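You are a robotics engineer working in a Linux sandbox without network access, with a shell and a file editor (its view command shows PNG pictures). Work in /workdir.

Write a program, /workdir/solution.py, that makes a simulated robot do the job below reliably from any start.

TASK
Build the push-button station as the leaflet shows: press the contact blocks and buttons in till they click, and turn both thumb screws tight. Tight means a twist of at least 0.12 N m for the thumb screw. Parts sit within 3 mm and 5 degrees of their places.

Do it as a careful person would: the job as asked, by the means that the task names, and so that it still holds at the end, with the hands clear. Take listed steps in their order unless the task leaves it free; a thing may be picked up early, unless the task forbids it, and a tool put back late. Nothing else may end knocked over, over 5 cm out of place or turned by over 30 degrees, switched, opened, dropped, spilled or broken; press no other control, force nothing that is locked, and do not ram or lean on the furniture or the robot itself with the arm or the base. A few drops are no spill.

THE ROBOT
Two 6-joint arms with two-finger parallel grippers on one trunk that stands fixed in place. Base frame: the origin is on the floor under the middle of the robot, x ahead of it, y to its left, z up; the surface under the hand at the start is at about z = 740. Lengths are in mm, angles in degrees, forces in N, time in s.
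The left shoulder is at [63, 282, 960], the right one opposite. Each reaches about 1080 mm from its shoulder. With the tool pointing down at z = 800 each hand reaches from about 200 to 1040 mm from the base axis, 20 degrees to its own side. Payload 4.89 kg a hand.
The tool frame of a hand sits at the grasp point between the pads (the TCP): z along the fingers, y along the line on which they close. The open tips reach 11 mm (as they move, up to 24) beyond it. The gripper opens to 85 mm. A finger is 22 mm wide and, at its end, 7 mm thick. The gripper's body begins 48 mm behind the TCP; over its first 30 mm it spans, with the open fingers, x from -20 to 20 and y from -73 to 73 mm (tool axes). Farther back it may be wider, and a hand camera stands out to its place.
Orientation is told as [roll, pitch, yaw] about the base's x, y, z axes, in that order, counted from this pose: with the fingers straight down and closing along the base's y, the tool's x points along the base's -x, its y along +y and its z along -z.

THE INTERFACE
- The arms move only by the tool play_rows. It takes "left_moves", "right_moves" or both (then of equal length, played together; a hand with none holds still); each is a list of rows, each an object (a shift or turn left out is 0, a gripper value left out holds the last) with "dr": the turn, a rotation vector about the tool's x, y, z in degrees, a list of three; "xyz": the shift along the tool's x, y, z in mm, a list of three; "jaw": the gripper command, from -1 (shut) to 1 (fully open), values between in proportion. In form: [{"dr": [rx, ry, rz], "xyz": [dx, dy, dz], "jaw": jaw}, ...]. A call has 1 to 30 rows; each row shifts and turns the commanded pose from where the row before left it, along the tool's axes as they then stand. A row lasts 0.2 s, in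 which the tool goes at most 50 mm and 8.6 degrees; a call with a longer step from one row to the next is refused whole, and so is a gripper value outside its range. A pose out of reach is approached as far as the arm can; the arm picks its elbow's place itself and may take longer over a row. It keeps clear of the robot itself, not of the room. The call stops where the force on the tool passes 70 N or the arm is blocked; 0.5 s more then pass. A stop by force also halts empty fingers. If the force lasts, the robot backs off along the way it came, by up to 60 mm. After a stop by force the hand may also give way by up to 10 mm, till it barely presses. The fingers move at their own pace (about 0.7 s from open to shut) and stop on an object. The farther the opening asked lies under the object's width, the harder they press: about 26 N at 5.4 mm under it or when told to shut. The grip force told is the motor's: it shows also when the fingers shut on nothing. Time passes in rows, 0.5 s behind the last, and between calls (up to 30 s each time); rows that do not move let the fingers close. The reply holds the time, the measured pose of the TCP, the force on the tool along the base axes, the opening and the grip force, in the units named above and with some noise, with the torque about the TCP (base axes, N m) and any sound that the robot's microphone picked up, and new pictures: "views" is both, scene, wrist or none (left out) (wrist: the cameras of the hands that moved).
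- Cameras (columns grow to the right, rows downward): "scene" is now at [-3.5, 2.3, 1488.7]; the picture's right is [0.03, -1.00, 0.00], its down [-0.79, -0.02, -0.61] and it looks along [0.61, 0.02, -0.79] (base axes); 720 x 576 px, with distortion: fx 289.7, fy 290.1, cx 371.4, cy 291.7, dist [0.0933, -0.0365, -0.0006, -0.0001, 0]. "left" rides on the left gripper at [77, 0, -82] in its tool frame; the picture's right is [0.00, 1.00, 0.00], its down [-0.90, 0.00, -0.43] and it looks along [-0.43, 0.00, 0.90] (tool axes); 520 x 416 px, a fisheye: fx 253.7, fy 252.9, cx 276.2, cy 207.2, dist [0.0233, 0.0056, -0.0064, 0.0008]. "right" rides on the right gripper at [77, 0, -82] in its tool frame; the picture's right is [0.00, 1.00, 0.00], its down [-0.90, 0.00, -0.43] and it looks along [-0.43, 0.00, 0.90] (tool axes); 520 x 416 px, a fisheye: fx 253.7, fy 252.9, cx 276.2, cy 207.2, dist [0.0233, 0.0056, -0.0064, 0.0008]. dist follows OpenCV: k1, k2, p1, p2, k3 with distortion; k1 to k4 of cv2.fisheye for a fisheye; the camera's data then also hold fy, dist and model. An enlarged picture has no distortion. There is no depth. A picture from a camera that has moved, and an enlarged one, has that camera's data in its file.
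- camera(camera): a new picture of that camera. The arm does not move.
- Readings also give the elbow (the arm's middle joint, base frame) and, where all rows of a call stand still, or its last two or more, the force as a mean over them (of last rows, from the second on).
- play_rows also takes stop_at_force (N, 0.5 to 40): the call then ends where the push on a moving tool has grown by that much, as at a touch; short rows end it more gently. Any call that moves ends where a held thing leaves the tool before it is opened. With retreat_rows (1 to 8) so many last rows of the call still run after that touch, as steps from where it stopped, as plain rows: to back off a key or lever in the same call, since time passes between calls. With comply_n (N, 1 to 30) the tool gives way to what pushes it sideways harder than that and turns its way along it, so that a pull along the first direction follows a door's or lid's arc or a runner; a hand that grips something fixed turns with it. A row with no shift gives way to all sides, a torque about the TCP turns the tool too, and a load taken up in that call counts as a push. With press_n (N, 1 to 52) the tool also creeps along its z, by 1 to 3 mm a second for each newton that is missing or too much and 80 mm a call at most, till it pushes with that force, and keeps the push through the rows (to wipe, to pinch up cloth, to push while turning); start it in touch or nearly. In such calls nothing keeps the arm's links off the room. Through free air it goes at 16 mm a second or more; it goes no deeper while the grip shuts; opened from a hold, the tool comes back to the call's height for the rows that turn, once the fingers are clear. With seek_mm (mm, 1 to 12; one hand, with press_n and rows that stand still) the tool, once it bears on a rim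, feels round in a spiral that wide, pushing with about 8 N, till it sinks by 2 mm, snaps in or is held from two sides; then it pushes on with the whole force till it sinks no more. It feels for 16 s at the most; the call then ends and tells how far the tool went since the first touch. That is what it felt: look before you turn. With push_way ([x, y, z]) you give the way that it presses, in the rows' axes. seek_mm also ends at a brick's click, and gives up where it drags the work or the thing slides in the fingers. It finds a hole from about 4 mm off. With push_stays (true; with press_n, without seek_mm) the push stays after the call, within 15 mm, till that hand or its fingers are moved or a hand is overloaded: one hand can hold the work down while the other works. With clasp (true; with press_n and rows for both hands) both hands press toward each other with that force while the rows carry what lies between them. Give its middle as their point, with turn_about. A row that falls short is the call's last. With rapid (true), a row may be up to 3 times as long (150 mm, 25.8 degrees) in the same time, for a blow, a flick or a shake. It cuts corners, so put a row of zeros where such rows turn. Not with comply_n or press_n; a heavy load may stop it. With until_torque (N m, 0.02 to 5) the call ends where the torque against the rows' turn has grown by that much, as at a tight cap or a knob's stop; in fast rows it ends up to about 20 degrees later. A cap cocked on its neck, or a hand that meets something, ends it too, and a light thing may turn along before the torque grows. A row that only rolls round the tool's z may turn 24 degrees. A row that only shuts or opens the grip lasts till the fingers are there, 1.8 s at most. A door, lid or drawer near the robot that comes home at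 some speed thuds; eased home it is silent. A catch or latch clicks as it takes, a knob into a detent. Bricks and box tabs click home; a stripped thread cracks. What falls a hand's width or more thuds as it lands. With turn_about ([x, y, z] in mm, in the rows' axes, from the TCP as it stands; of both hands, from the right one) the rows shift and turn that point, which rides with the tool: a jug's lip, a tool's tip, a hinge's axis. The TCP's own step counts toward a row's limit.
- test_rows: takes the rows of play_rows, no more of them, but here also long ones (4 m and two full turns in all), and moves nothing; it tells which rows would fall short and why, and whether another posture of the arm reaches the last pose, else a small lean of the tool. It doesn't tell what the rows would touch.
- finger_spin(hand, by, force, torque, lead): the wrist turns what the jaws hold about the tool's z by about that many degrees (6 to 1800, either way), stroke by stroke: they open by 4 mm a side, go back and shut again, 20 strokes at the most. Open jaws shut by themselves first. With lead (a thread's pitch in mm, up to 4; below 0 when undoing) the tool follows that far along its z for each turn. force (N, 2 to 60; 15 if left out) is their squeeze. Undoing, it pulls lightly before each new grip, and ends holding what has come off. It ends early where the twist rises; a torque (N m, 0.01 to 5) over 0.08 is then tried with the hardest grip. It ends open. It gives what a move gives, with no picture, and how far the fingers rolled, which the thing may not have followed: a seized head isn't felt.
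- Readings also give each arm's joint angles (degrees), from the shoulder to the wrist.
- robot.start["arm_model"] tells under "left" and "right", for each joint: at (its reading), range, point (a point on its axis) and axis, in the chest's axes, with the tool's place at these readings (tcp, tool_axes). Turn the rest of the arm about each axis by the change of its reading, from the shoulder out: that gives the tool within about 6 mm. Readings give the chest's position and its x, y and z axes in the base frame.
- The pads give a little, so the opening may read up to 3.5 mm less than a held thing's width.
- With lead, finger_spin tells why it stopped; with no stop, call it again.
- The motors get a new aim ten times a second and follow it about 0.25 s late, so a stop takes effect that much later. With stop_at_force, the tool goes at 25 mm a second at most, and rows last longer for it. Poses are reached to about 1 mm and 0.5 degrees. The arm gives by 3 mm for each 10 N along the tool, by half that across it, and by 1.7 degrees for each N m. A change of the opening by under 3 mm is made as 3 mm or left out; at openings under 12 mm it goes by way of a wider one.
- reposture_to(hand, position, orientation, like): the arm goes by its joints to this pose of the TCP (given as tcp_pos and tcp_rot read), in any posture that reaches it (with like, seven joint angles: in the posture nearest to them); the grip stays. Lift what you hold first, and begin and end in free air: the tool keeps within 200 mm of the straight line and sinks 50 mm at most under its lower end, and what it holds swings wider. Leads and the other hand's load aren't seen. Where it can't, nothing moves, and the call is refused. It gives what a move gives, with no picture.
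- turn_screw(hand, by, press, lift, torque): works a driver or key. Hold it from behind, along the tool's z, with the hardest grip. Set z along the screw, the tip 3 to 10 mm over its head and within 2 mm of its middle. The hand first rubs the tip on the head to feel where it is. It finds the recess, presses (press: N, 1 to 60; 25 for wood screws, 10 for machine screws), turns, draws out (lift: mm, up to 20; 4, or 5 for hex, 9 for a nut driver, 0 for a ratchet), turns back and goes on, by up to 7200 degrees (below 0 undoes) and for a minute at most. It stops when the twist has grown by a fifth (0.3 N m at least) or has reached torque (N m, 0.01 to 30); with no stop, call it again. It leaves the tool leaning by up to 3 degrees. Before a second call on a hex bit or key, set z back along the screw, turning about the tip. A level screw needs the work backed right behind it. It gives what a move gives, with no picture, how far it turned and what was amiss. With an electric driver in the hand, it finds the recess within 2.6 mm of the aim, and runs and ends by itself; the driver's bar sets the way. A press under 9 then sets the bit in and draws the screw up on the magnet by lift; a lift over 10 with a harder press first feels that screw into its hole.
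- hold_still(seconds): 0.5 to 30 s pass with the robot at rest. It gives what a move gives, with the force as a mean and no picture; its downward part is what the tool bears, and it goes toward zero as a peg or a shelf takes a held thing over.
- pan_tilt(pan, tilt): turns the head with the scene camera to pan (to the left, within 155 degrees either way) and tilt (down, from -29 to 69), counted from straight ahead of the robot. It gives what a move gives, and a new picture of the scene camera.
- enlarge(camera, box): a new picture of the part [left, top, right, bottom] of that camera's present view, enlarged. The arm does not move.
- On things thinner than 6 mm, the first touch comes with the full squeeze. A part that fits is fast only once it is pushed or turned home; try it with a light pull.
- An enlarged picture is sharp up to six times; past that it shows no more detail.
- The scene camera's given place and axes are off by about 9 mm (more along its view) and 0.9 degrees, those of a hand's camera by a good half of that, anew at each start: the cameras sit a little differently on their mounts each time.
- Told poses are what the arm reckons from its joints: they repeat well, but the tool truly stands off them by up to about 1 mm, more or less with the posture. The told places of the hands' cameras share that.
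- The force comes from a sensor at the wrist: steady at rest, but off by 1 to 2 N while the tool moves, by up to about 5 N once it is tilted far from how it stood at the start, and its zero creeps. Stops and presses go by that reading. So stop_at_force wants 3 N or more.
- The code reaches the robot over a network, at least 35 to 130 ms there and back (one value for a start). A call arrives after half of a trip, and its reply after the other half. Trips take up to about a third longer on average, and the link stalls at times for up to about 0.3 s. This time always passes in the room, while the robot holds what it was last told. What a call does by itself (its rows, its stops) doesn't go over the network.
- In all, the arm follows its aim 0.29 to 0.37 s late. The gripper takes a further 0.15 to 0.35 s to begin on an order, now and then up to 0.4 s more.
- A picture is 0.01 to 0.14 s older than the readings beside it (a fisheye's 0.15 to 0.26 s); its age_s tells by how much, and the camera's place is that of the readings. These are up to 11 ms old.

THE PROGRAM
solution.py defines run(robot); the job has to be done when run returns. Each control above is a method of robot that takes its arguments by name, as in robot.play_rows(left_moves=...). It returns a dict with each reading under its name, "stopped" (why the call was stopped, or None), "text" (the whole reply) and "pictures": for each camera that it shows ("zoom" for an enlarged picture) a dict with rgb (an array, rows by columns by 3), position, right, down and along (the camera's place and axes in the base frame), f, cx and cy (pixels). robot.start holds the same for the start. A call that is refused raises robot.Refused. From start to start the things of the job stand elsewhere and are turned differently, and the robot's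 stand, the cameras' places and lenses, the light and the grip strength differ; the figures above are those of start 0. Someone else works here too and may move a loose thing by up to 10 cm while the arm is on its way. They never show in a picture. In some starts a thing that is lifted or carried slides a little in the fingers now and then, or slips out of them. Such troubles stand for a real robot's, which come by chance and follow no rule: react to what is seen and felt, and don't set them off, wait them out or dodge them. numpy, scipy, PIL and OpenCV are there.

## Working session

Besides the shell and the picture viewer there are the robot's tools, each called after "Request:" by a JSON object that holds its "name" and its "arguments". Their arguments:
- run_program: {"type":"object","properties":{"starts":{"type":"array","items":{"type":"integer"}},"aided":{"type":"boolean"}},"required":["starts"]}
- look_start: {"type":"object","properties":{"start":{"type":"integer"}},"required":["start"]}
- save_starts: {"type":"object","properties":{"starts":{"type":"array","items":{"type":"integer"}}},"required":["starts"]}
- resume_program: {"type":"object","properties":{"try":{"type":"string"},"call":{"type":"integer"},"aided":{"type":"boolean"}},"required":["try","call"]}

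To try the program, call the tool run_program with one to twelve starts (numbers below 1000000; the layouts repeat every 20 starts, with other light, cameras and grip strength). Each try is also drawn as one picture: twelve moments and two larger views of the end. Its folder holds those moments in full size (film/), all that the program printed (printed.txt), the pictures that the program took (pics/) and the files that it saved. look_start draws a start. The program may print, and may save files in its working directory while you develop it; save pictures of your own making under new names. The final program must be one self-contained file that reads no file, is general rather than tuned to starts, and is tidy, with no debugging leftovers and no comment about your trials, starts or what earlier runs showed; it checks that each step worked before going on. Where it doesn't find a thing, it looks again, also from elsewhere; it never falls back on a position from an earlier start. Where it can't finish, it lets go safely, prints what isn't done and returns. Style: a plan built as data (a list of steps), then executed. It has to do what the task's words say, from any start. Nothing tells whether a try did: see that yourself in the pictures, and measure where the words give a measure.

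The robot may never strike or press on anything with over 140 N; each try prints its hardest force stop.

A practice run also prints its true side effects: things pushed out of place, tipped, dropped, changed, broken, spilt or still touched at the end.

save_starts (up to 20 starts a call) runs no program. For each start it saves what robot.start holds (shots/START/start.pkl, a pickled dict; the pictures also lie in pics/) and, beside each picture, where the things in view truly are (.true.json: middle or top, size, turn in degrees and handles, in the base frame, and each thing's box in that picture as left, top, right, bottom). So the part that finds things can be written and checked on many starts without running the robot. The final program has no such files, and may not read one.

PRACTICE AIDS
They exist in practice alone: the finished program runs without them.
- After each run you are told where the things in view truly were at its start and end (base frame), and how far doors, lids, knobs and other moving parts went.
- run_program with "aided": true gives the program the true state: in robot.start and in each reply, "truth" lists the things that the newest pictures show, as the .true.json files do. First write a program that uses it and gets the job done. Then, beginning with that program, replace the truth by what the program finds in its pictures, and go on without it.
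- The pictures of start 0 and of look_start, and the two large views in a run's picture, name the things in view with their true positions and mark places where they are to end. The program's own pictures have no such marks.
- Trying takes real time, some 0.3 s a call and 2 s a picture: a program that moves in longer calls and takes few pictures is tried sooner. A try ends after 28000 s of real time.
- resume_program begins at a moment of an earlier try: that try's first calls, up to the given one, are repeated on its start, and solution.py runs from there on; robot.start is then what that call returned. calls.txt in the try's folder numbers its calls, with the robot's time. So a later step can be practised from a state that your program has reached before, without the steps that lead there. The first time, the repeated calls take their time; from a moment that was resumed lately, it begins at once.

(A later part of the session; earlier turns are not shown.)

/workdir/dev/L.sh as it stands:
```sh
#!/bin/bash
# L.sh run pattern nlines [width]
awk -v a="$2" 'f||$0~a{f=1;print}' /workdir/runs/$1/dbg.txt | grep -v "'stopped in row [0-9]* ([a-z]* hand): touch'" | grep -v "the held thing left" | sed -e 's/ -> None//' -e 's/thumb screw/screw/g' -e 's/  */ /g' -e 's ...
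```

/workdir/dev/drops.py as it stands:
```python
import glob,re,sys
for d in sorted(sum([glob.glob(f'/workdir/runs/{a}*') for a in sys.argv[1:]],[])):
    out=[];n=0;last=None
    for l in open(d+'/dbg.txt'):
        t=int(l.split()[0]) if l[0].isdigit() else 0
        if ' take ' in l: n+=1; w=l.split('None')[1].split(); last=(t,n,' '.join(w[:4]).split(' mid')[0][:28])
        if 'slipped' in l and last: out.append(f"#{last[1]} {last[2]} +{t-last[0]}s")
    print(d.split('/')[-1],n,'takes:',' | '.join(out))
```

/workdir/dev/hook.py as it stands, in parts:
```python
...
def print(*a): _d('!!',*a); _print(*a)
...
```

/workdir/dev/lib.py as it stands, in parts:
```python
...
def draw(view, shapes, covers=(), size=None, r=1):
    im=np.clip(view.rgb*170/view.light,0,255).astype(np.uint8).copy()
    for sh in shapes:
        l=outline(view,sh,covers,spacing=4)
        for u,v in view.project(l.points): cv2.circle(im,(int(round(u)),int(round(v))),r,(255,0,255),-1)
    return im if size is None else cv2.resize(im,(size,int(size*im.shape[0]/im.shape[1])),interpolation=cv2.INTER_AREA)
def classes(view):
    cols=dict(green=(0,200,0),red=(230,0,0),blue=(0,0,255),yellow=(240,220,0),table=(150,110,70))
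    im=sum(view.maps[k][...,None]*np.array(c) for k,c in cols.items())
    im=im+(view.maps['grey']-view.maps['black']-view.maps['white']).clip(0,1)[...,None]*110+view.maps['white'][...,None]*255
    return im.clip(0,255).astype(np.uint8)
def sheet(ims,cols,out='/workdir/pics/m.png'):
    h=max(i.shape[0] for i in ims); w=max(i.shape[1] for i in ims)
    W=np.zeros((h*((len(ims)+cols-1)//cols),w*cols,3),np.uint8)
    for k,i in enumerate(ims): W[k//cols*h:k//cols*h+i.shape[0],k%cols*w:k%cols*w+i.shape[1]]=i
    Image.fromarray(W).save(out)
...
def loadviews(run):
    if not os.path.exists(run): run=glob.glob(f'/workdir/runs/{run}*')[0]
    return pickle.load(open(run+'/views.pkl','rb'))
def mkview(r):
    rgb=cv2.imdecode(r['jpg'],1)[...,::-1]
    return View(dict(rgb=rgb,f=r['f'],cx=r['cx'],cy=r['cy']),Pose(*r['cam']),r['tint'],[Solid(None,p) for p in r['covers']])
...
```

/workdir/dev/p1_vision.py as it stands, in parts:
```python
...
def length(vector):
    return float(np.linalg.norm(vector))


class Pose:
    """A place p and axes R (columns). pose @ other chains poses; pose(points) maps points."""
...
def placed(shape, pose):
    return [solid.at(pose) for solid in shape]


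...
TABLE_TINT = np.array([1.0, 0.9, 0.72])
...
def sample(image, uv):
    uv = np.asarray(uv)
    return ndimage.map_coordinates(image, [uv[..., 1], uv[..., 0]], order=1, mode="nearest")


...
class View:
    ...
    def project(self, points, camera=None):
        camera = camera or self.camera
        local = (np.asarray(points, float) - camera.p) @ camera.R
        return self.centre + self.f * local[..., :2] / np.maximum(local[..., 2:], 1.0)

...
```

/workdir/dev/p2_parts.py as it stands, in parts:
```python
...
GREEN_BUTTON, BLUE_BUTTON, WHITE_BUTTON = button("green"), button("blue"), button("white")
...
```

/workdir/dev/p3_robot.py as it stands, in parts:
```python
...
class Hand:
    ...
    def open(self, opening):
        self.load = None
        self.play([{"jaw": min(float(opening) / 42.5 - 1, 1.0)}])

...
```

View /workdir/pics/m.png

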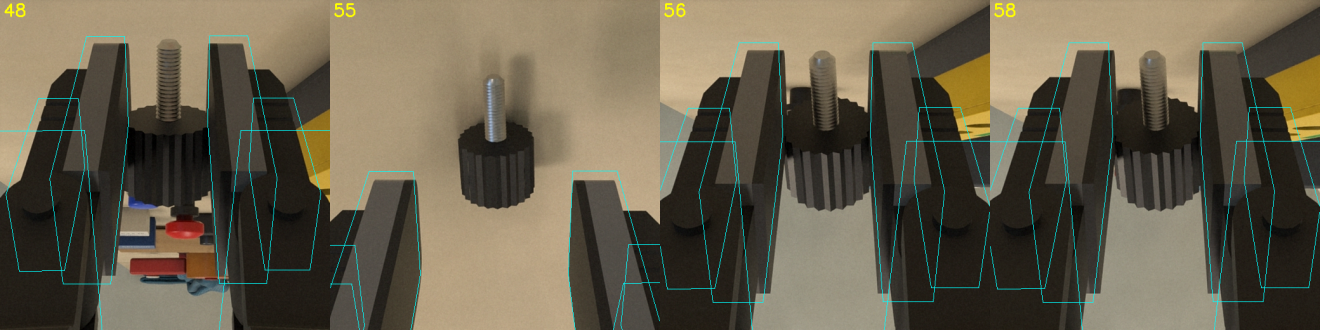

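```bash
cd /workdir; sed -i "s/if ' take ' in l:/if ' take  -> None' in l:/" dev/drops.py; python3 dev/drops.py 020 021; dev/L.sh 021_start12 "carry_out  third" 48 200
```

```text
020_start0 17 takes: 
020_start14 13 takes: 
020_start6 10 takes: #9 right lid fit58 58.1 +6s
020_start7 17 takes: #1 left green block pass32 +7s | #13 right green button fit25 +6s
021_start10 16 takes: #1 left green block pass32 +4s
021_start11 17 takes: #12 right green button fit25 +3s
021_start12 22 takes: #13 left red block pass32 +2s | #15 right red block fit14 +54s | #19 left thumb screw fit17.7 +5s | #21 left thumb screw fit17.7 +5s
021_start13 14 takes: #10 left thumb screw fit17.7 +4s | #12 left thumb screw pass17.7 +17s | #13 left thumb screw pass17.7 +5s
021_start15 15 takes: 
021_start16 15 takes: 
021_start17 15 takes: 
021_start4 15 takes: #9 left lid fit58 58.0 +3s | #15 right white button fit25 +30s
021_start5 13 takes: #6 right green block fit14 +9s | #13 right green button fit25 +3s
021_start6 12 takes: #11 left thumb screw fit17.7 +5s
021_start8 15 takes: 
021_start9 15 takes: 
281 v25 carry_out third green contact block -> True (2.6s)
286 v26 survey <station t0 [594.9,102.9,751.0] y-78.6 s0.00> clutter 2828 
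291 v27 measure left <red block t90 [456.6,296.2,747.0] y103.1 s0.79> -> <red block t90 [454.9,297.0,747.0] y103.2 s0.96> 
301 v28 feel -> 0.87 [ 0.3 -0.1 0.8] 
303 v28 take left red block pass32 32.0 mid[-3.7,0.0,20.2] pitch90.1 lean0 
313 v29 check_load left mid[-3.9,0.0,20.2] pitch90.3 s0.88 err[-0.7,0.1,-0.2] truetilt 45 vs 45 
321 v29 feel -> 0.24 [0.1 0.2 0.1] 
322 v29 take right red block fit14 14.0 mid[0.0,0.0,28.5] pitch-0.1 lean45 
334 v30 check_load right mid[-0.4,0.0,27.3] pitch0.2 s0.57 err[-0.1,-0.3,-0.7] truetilt 0 vs 0 
334 v30 sight_station right -> [595.0,103.0,740.1]/[0.0,0.0,-78.5] s0.80 
342 v30 feel -> 4.02 [-0.6 0.3 4. ] 
347 v31 sight_station right <station t0 [595.0,103.0,751.0] y-78.5 s0.00> -> [594.9,102.9,740.2]/[0.0,0.0,-78.6] s0.82 
347 v31 misfit right red contact block -> [0.08 2.66 0.19] 
347 v31 !! red contact block: the red block does not sit right
353 v32 survey <red block t90 [618.3,42.5,756.0] y-77.2 s0.62> <station t0 [594.9,102.9,751.0] y-78.6 s0.00> clutter 3244 MISSING ['screw stand'] 
372 v35 locate left red block [594.9,102.9,751.0] 150 -> <red block t177 [607.1,41.0,762.1] y-77.6 s0.85> true contact block err[0.3,-0.2,-1.1] tilt 0 (7.1s)
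395 v38 locate left red block [607.1,41.0,762.1] 48.50 -> <red block t179 [606.6,41.2,762.3] y-77.9 s0.93> true contact block err[-0.5,0.1,-1.0] tilt 0 (6.1s)
404 v39 !! red contact block: the red block has been moved
412 v40 survey <red block t90 [618.2,42.5,756.0] y-77.5 s0.61> <screw stand t0 [441.2,-433.3,750.0] y0.5 s0.42> clutter 2828 
429 v43 locate left red block [594.9,102.9,751.0] 150 -> <red block t177 [607.4,40.7,761.3] y-77.5 s0.85> true contact block err[0.5,-0.6,-1.9] tilt 0 (5.8s)
450 v46 locate left red block [607.4,40.7,761.3] 48.50 -> <red block t175 [606.5,40.5,761.4] y101.9 s0.89> true contact block err[-0.7,-1.0,-1.8] tilt 0 (7.7s)
468 v47 feel -> 1.00 [ 0.5 -0.4 -0.7] 
470 v47 take left red block lift14 14.5 mid[0.4,0.0,20.3] pitch-179.9 lean6 
480 v47 feel -> 6.98 [ 0.4 -0.2 7. ] 
484 v47 set_down left 
489 v48 survey <red block t90 [609.6,-154.6,747.0] y116.1 s0.43> <station t0 [570.2,-95.3,751.0] y-60.0 s0.82> clutter 2816 (1.7s)
507 v51 locate right red block [609.6,-154.6,747.0] 48.50 -> <red block t178 [599.8,-150.4,763.9] y-60.4 s0.93> true contact block err[-0.3,0.7,0.7] tilt 0 (8.2s)
524 v52 feel -> 0.94 [-0.5 0.8 -0.2] 
526 v52 take right red block lift14 14.0 mid[-0.1,0.0,20.9] pitch-179.9 lean2 
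537 v52 feel -> 6.51 [ 0.4 -0.6 6.5] 
541 v52 set_down right 
545 v53 survey <red block t90 [577.6,153.4,756.0] y-62.6 s0.57> <station t0 [540.6,204.1,751.0] y-60.1 s0.83> clutter 2836 (1.9s)
566 v56 locate left red block [577.6,153.4,756.0] 48.50 -> <red block t4 [569.8,149.5,752.9] y120.7 s0.91> true contact block err[-0.8,-0.3,0.2] tilt 0 (8.5s)
577 v57 !! red contact block: the red block has been moved
585 v58 survey <red block t90 [577.6,153.4,756.0] y-62.8 s0.58> clutter 3264 MISSING ['screw stand'] 
600 v61 locate left red block [540.6,204.1,751.0] 150 -> <red block t179 [571.2,150.3,761.8] y120.3 s0.86> true contact block err[0.2,0.2,-1.5] tilt 0 (7.3s)
621 v64 locate left red block [571.2,150.3,761.8] 48.50 -> <red block t1 [570.7,149.8,753.7] y120.4 s0.97> true contact block err[-0.2,-0.1,1.0] tilt 0 (7.7s)
640 v65 feel -> 0.78 [-0.3 0.3 0.6] 
641 v65 take left red block fit14 14.0 mid[-0.1,0.0,29.3] pitch-0.0 lean1 
644 v66 check_load left mid[-0.0,0.0,29.4] pitch-1.4 s0.72 err[0.7,-0.1,-0.9] truetilt 3 vs 2 
644 v66 !! red contact block: the station is not where it was seen
650 v67 measure left <station t0 [540.6,204.1,751.0] y-60.1 s0.83> 110 (1.6s)
659 v67 feel -> 9.24 [ 0.7 -0.4 9.2] 
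662 v67 set_down left 
666 v68 survey <screw stand t0 [441.2,-433.3,750.0] y0.5 s0.42> <station t0 [542.2,-5.0,751.0] y-60.1 s0.82> clutter 2828 MISSING ['red block'] (3.0s)
686 v71 locate right red block [542.2,-5.0,751.0] 150 -> <red block t179 [571.6,-60.1,763.2] y-60.9 s0.82> true contact block err[-0.5,-0.2,-0.1] tilt 0 (8.0s)
711 v74 locate right red block [571.6,-60.1,763.2] 48.50 -> <red block t176 [571.8,-59.8,763.9] y-60.3 s0.89> true contact block err[-0.1,0.6,0.6] tilt 0 (9.0s)
730 v75 feel -> 0.38 [-0.1 0.1 -0.4] 
```

```bash
cd /workdir; grep -n "heard" runs/021_start12/dbg.txt | head -6 | cut -c1-150; dev/L.sh 021_start5 "carry_out  second thumb" 14;  dev/L.sh 021_start4 "carry_out  blue" 32
```

```text
19:125 v12    play_rows {'heard': 'snap'}
37:199 v18    play_rows {'heard': 'snap'}
55:275 v24    play_rows {'heard': 'snap'}
69:342 v30    play_rows {'stopped': 'stopped in row 5 (right hand): touch', 'heard': 'snap'}
112:740 v75    play_rows {'stopped': 'stopped in row 8 (right hand): touch', 'heard': 'pop'}
130:969 v97    play_rows {'heard': 'pop'}
902 v64 carry_out second screw -> True (2.6s)
906 v65 survey <station t0 [455.5,9.7,775.0] y-91.7 s0.00> clutter 332 
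911 v66 measure right <green button t0 [489.2,-276.5,769.9] y5.0 s0.82> -> <green button t0 [491.1,-275.8,769.9] y-1.4 s0.63> 
919 v67 feel -> 0.60 [-0.5 -0.2 -0.3] 
920 v67 take right green button fit25 24.9 mid[-0.4,0.0,17.9] pitch-0.3 lean0 
923 v67 DROP at [402.0,310.2,1279.4] [487.5,-238.6,863.3]
923 v67 !! green button: the green button slipped out of the right hand
928 v68 survey clutter 428 MISSING ['green button'] 
944 v71 locate left green button [455.5,9.7,775.0] 150 (6.4s)
964 v74 locate left green button [370.0,0.0,760.0] 130 (5.9s)
984 v77 locate left green button [560.0,0.0,760.0] 130 (4.8s)
1003 v80 locate left green button [370.0,200.0,760.0] 130 
1017 v83 locate left green button [560.0,200.0,760.0] 130 
1036 v86 locate right green button [370.0,-200.0,760.0] 130 
974 v68 carry_out blue button -> True (3.3s)
979 v69 survey <station t0 [578.1,58.7,775.0] y-91.9 s0.00> clutter 3132 
984 v70 measure right <white button t0 [671.3,-250.1,769.9] y3.1 s0.73> -> <white button t0 [671.1,-248.1,769.9] y-1.0 s0.56> 
992 v71 feel -> 0.42 [-0.1 0.3 0.3] 
993 v71 take right white button fit25 24.8 mid[-0.1,-0.0,18.4] pitch0.1 lean0 
998 v72 !! white button: the white button does not sit in the fingers as it should
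1004 v73 measure right <station t0 [578.1,58.7,775.0] y-91.9 s0.00> 110 -> <station t0 [577.8,58.6,775.0] y-91.9 s0.58> (1.3s)
1007 v74 check_load right mid[4.4,-0.0,15.1] pitch-10.5 s0.33 err[6.0,-0.2,-6.5] truetilt 1 vs 11 
1007 v74 sight_station right -> [577.8,58.9,740.1]/[-0.0,-0.0,-91.9] s0.79 
1016 v74 feel -> 21.26 [ 0.3 -0. 21.3] 
1016 v74 !! white button: the white button did not go in
1020 v75 measure right <station t0 [577.8,58.9,775.0] y-91.9 s0.00> 110 -> <station t0 [578.0,53.5,775.0] y-91.9 s0.46> (1.4s)
1023 v75 DROP at [398.1,310.5,1279.0] [576.8,34.3,867.4]
1023 v75 !! white button: the white button slipped out of the right hand
1028 v76 survey <station t0 [578.0,53.5,775.0] y-91.9 s0.46> clutter 3228 MISSING ['white button'] 
1044 v79 locate left white button [578.0,53.5,775.0] 150 (3.1s)
1064 v82 locate left white button [560.0,0.0,760.0] 130 
1079 v85 locate left white button [560.0,200.0,760.0] 130 (5.7s)
1100 v88 locate left white button [750.0,0.0,760.0] 130 
1114 v91 locate left white button [370.0,0.0,760.0] 130 
1132 v94 locate left white button [750.0,200.0,760.0] 130 (8.9s)
1161 v97 locate right white button [560.0,-200.0,760.0] 130 
1180 v100 locate left white button [370.0,200.0,760.0] 130 (1.3s)
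1202 v103 locate right white button [750.0,-200.0,760.0] 130 
1218 v106 locate right white button [370.0,-200.0,760.0] 130 
1238 v109 locate left white button [560.0,400.0,760.0] 130 (6.6s)
1259 v112 locate left white button [750.0,400.0,760.0] 130 -> <white button t96 [622.7,305.8,769.0] y-13.1 s0.57> true screw stand err[12.7,33.9,20.4] tilt 0 (6.1s)
1259 v112 hunt white button (32.0s)
1282 v115 locate left white button [622.7,305.8,769.0] 47.50 (7.1s)
1282 v115 !! white button: the white button is not where it was seen
1295 v116 survey clutter 3224 MISSING ['white button'] 
1309 v119 locate left white button [578.0,53.5,775.0] 150 (3.4s)
```

```bash
cd /workdir; cat > /tmp/a.py <<'E'
exec(open('/workdir/dev/lib.py').read())
ims=[]
for run,ns,pt in (('021_start5',(68,84,85,86),(448,-214,756)),('021_start4',(72,76,86,87),(678,43,756))):
    V=loadviews(run)
    for n in ns:
        r=V[n]; v=mkview(r); im=draw(v,[])
        u=v.project(np.array(pt,float)).astype(int)
        print(run,n,[(t['centre'],t['tilt']) for t in r['truth'] if 'push' in t['name'] and length(np.array(t['centre'])-pt)<30],u,v.size,[(f[0],round(f[4],2)) for f in r['fits']][:6] if n not in(68,76) else '')
        if n in(68,76):
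            im=im[max(u[1]-90,0):u[1]+90,max(u[0]-90,0):u[0]+90]
        ims.append(cv2.resize(im,(330,330)))
sheet(ims,4)
E
python3 /tmp/a.py
```

```text
021_start5 68 [([448.0, -214.0, 756.0], 180)] [888 304] [1348  579] 
021_start5 84 [([448.0, -214.0, 756.0], 180)] [265 390] [520 520] []
021_start5 85 [([448.0, -214.0, 756.0], 180)] [150 248] [520 520] []
021_start5 86 [([448.0, -214.0, 756.0], 180)] [352 341] [520 520] []
021_start4 72 [] [ 50 236] [520 520] [('white button', 0.2), ('white button', 0.17), ('white button', 0.24), ('white button', 0.15), ('white button', 0.24), ('white button', 0.18)]
021_start4 76 [([678.0, 43.0, 756.0], 180)] [645 139] [1357  579] 
021_start4 86 [([678.0, 43.0, 756.0], 180)] [214 173] [520 520] []
021_start4 87 [([678.0, 43.0, 756.0], 180)] [377 325] [520 520] []
```

View /workdir/pics/m.png

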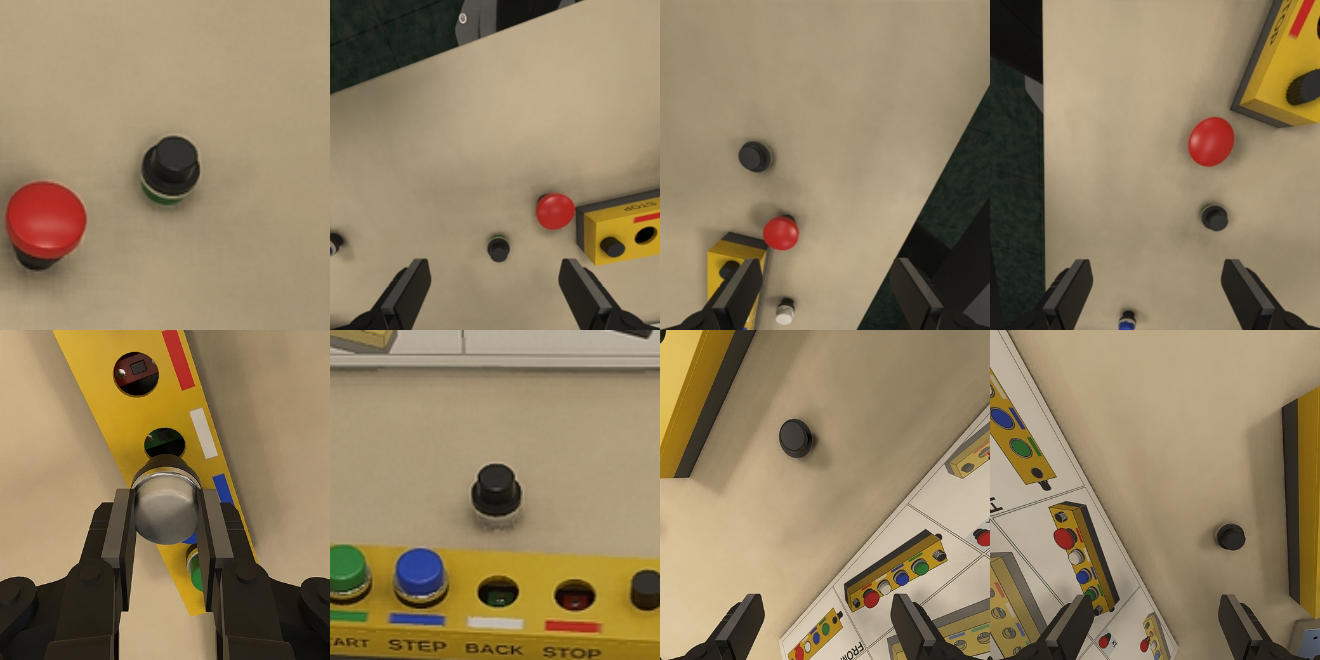

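```bash
cd /workdir; cat > /tmp/a.py <<'E'
exec(open('/workdir/dev/lib.py').read())
ims=[]
for d in sorted(glob.glob('/workdir/runs/021*')+glob.glob('/workdir/runs/019_start[123]')):
    V=loadviews(d)
    for r in V:
        held=[h for h in r['hands'].values() if h[2] and h[2][0]=='white button']
        if r['who']=='look_at_place' and held:
            h=held[0]; P=Pose(*h[0])@Pose(h[2][2],h[2][3]); v=mkview(r)
            pts=P([(x,y,32.5) for x in(-7,0,7) for y in(-7,0,7)]); uv=v.project(pts)
            soft=cv2.GaussianBlur(v.rgb,(0,0),1.2)/TABLE_TINT; L=np.log(soft+4); px=np.array([sample(L[...,c],uv) for c in range(3)])
            print(d[-7:],r['n'],'b-r',np.round(np.percentile(px[2]-px[0],(10,50,90)),2),'shade',np.round(np.percentile(px[1]-np.log(v.light),(10,50,90)),2),'map',sample(v.maps['white'],uv).mean().round(2),'s',round(max(f[4] for f in r['fits'] if f[0]=='white button'),2))
            u=uv.mean(axis=0).astype(int); c=lambda im: cv2.resize(im[max(u[1]-130,0):u[1]+90,max(u[0]-110,0):u[0]+110],(200,200))
            ims+=[c(draw(v,[placed(WHITE_BUTTON.shape,P)])),c(classes(v))]
            break
sheet(ims[:18],6)
E
python3 /tmp/a.py
```

```text
_start1 66 b-r [0.13 0.14 0.15] shade [-0.53 -0.42 -0.35] map 0.81 s 0.36
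_start2 71 b-r [0.18 0.2  0.22] shade [-0.64 -0.53 -0.32] map 0.54 s 0.47
_start3 71 b-r [0.14 0.16 0.17] shade [-0.34 -0.14 -0.06] map 0.99 s 0.53
start10 78 b-r [0.18 0.2  0.21] shade [-0.48 -0.37 -0.09] map 0.9 s 0.66
start11 73 b-r [0.17 0.2  0.22] shade [-0.62 -0.55 -0.35] map 0.54 s 0.54
start15 72 b-r [0.15 0.15 0.17] shade [-0.51 -0.47 -0.15] map 0.79 s 0.55
start16 62 b-r [0.15 0.18 0.24] shade [-0.63 -0.5  -0.04] map 0.67 s 0.36
start17 70 b-r [0.12 0.16 0.25] shade [-0.73 -0.53 -0.07] map 0.53 s 0.31
_start4 72 b-r [0.08 0.09 0.14] shade [-0.69 -0.58 -0.16] map 0.29 s 0.24
_start8 64 b-r [0.2  0.23 0.25] shade [-0.67 -0.54 -0.48] map 0.46 s 0.5
_start9 62 b-r [0.16 0.17 0.19] shade [-0.61 -0.56 -0.17] map 0.57 s 0.55
```

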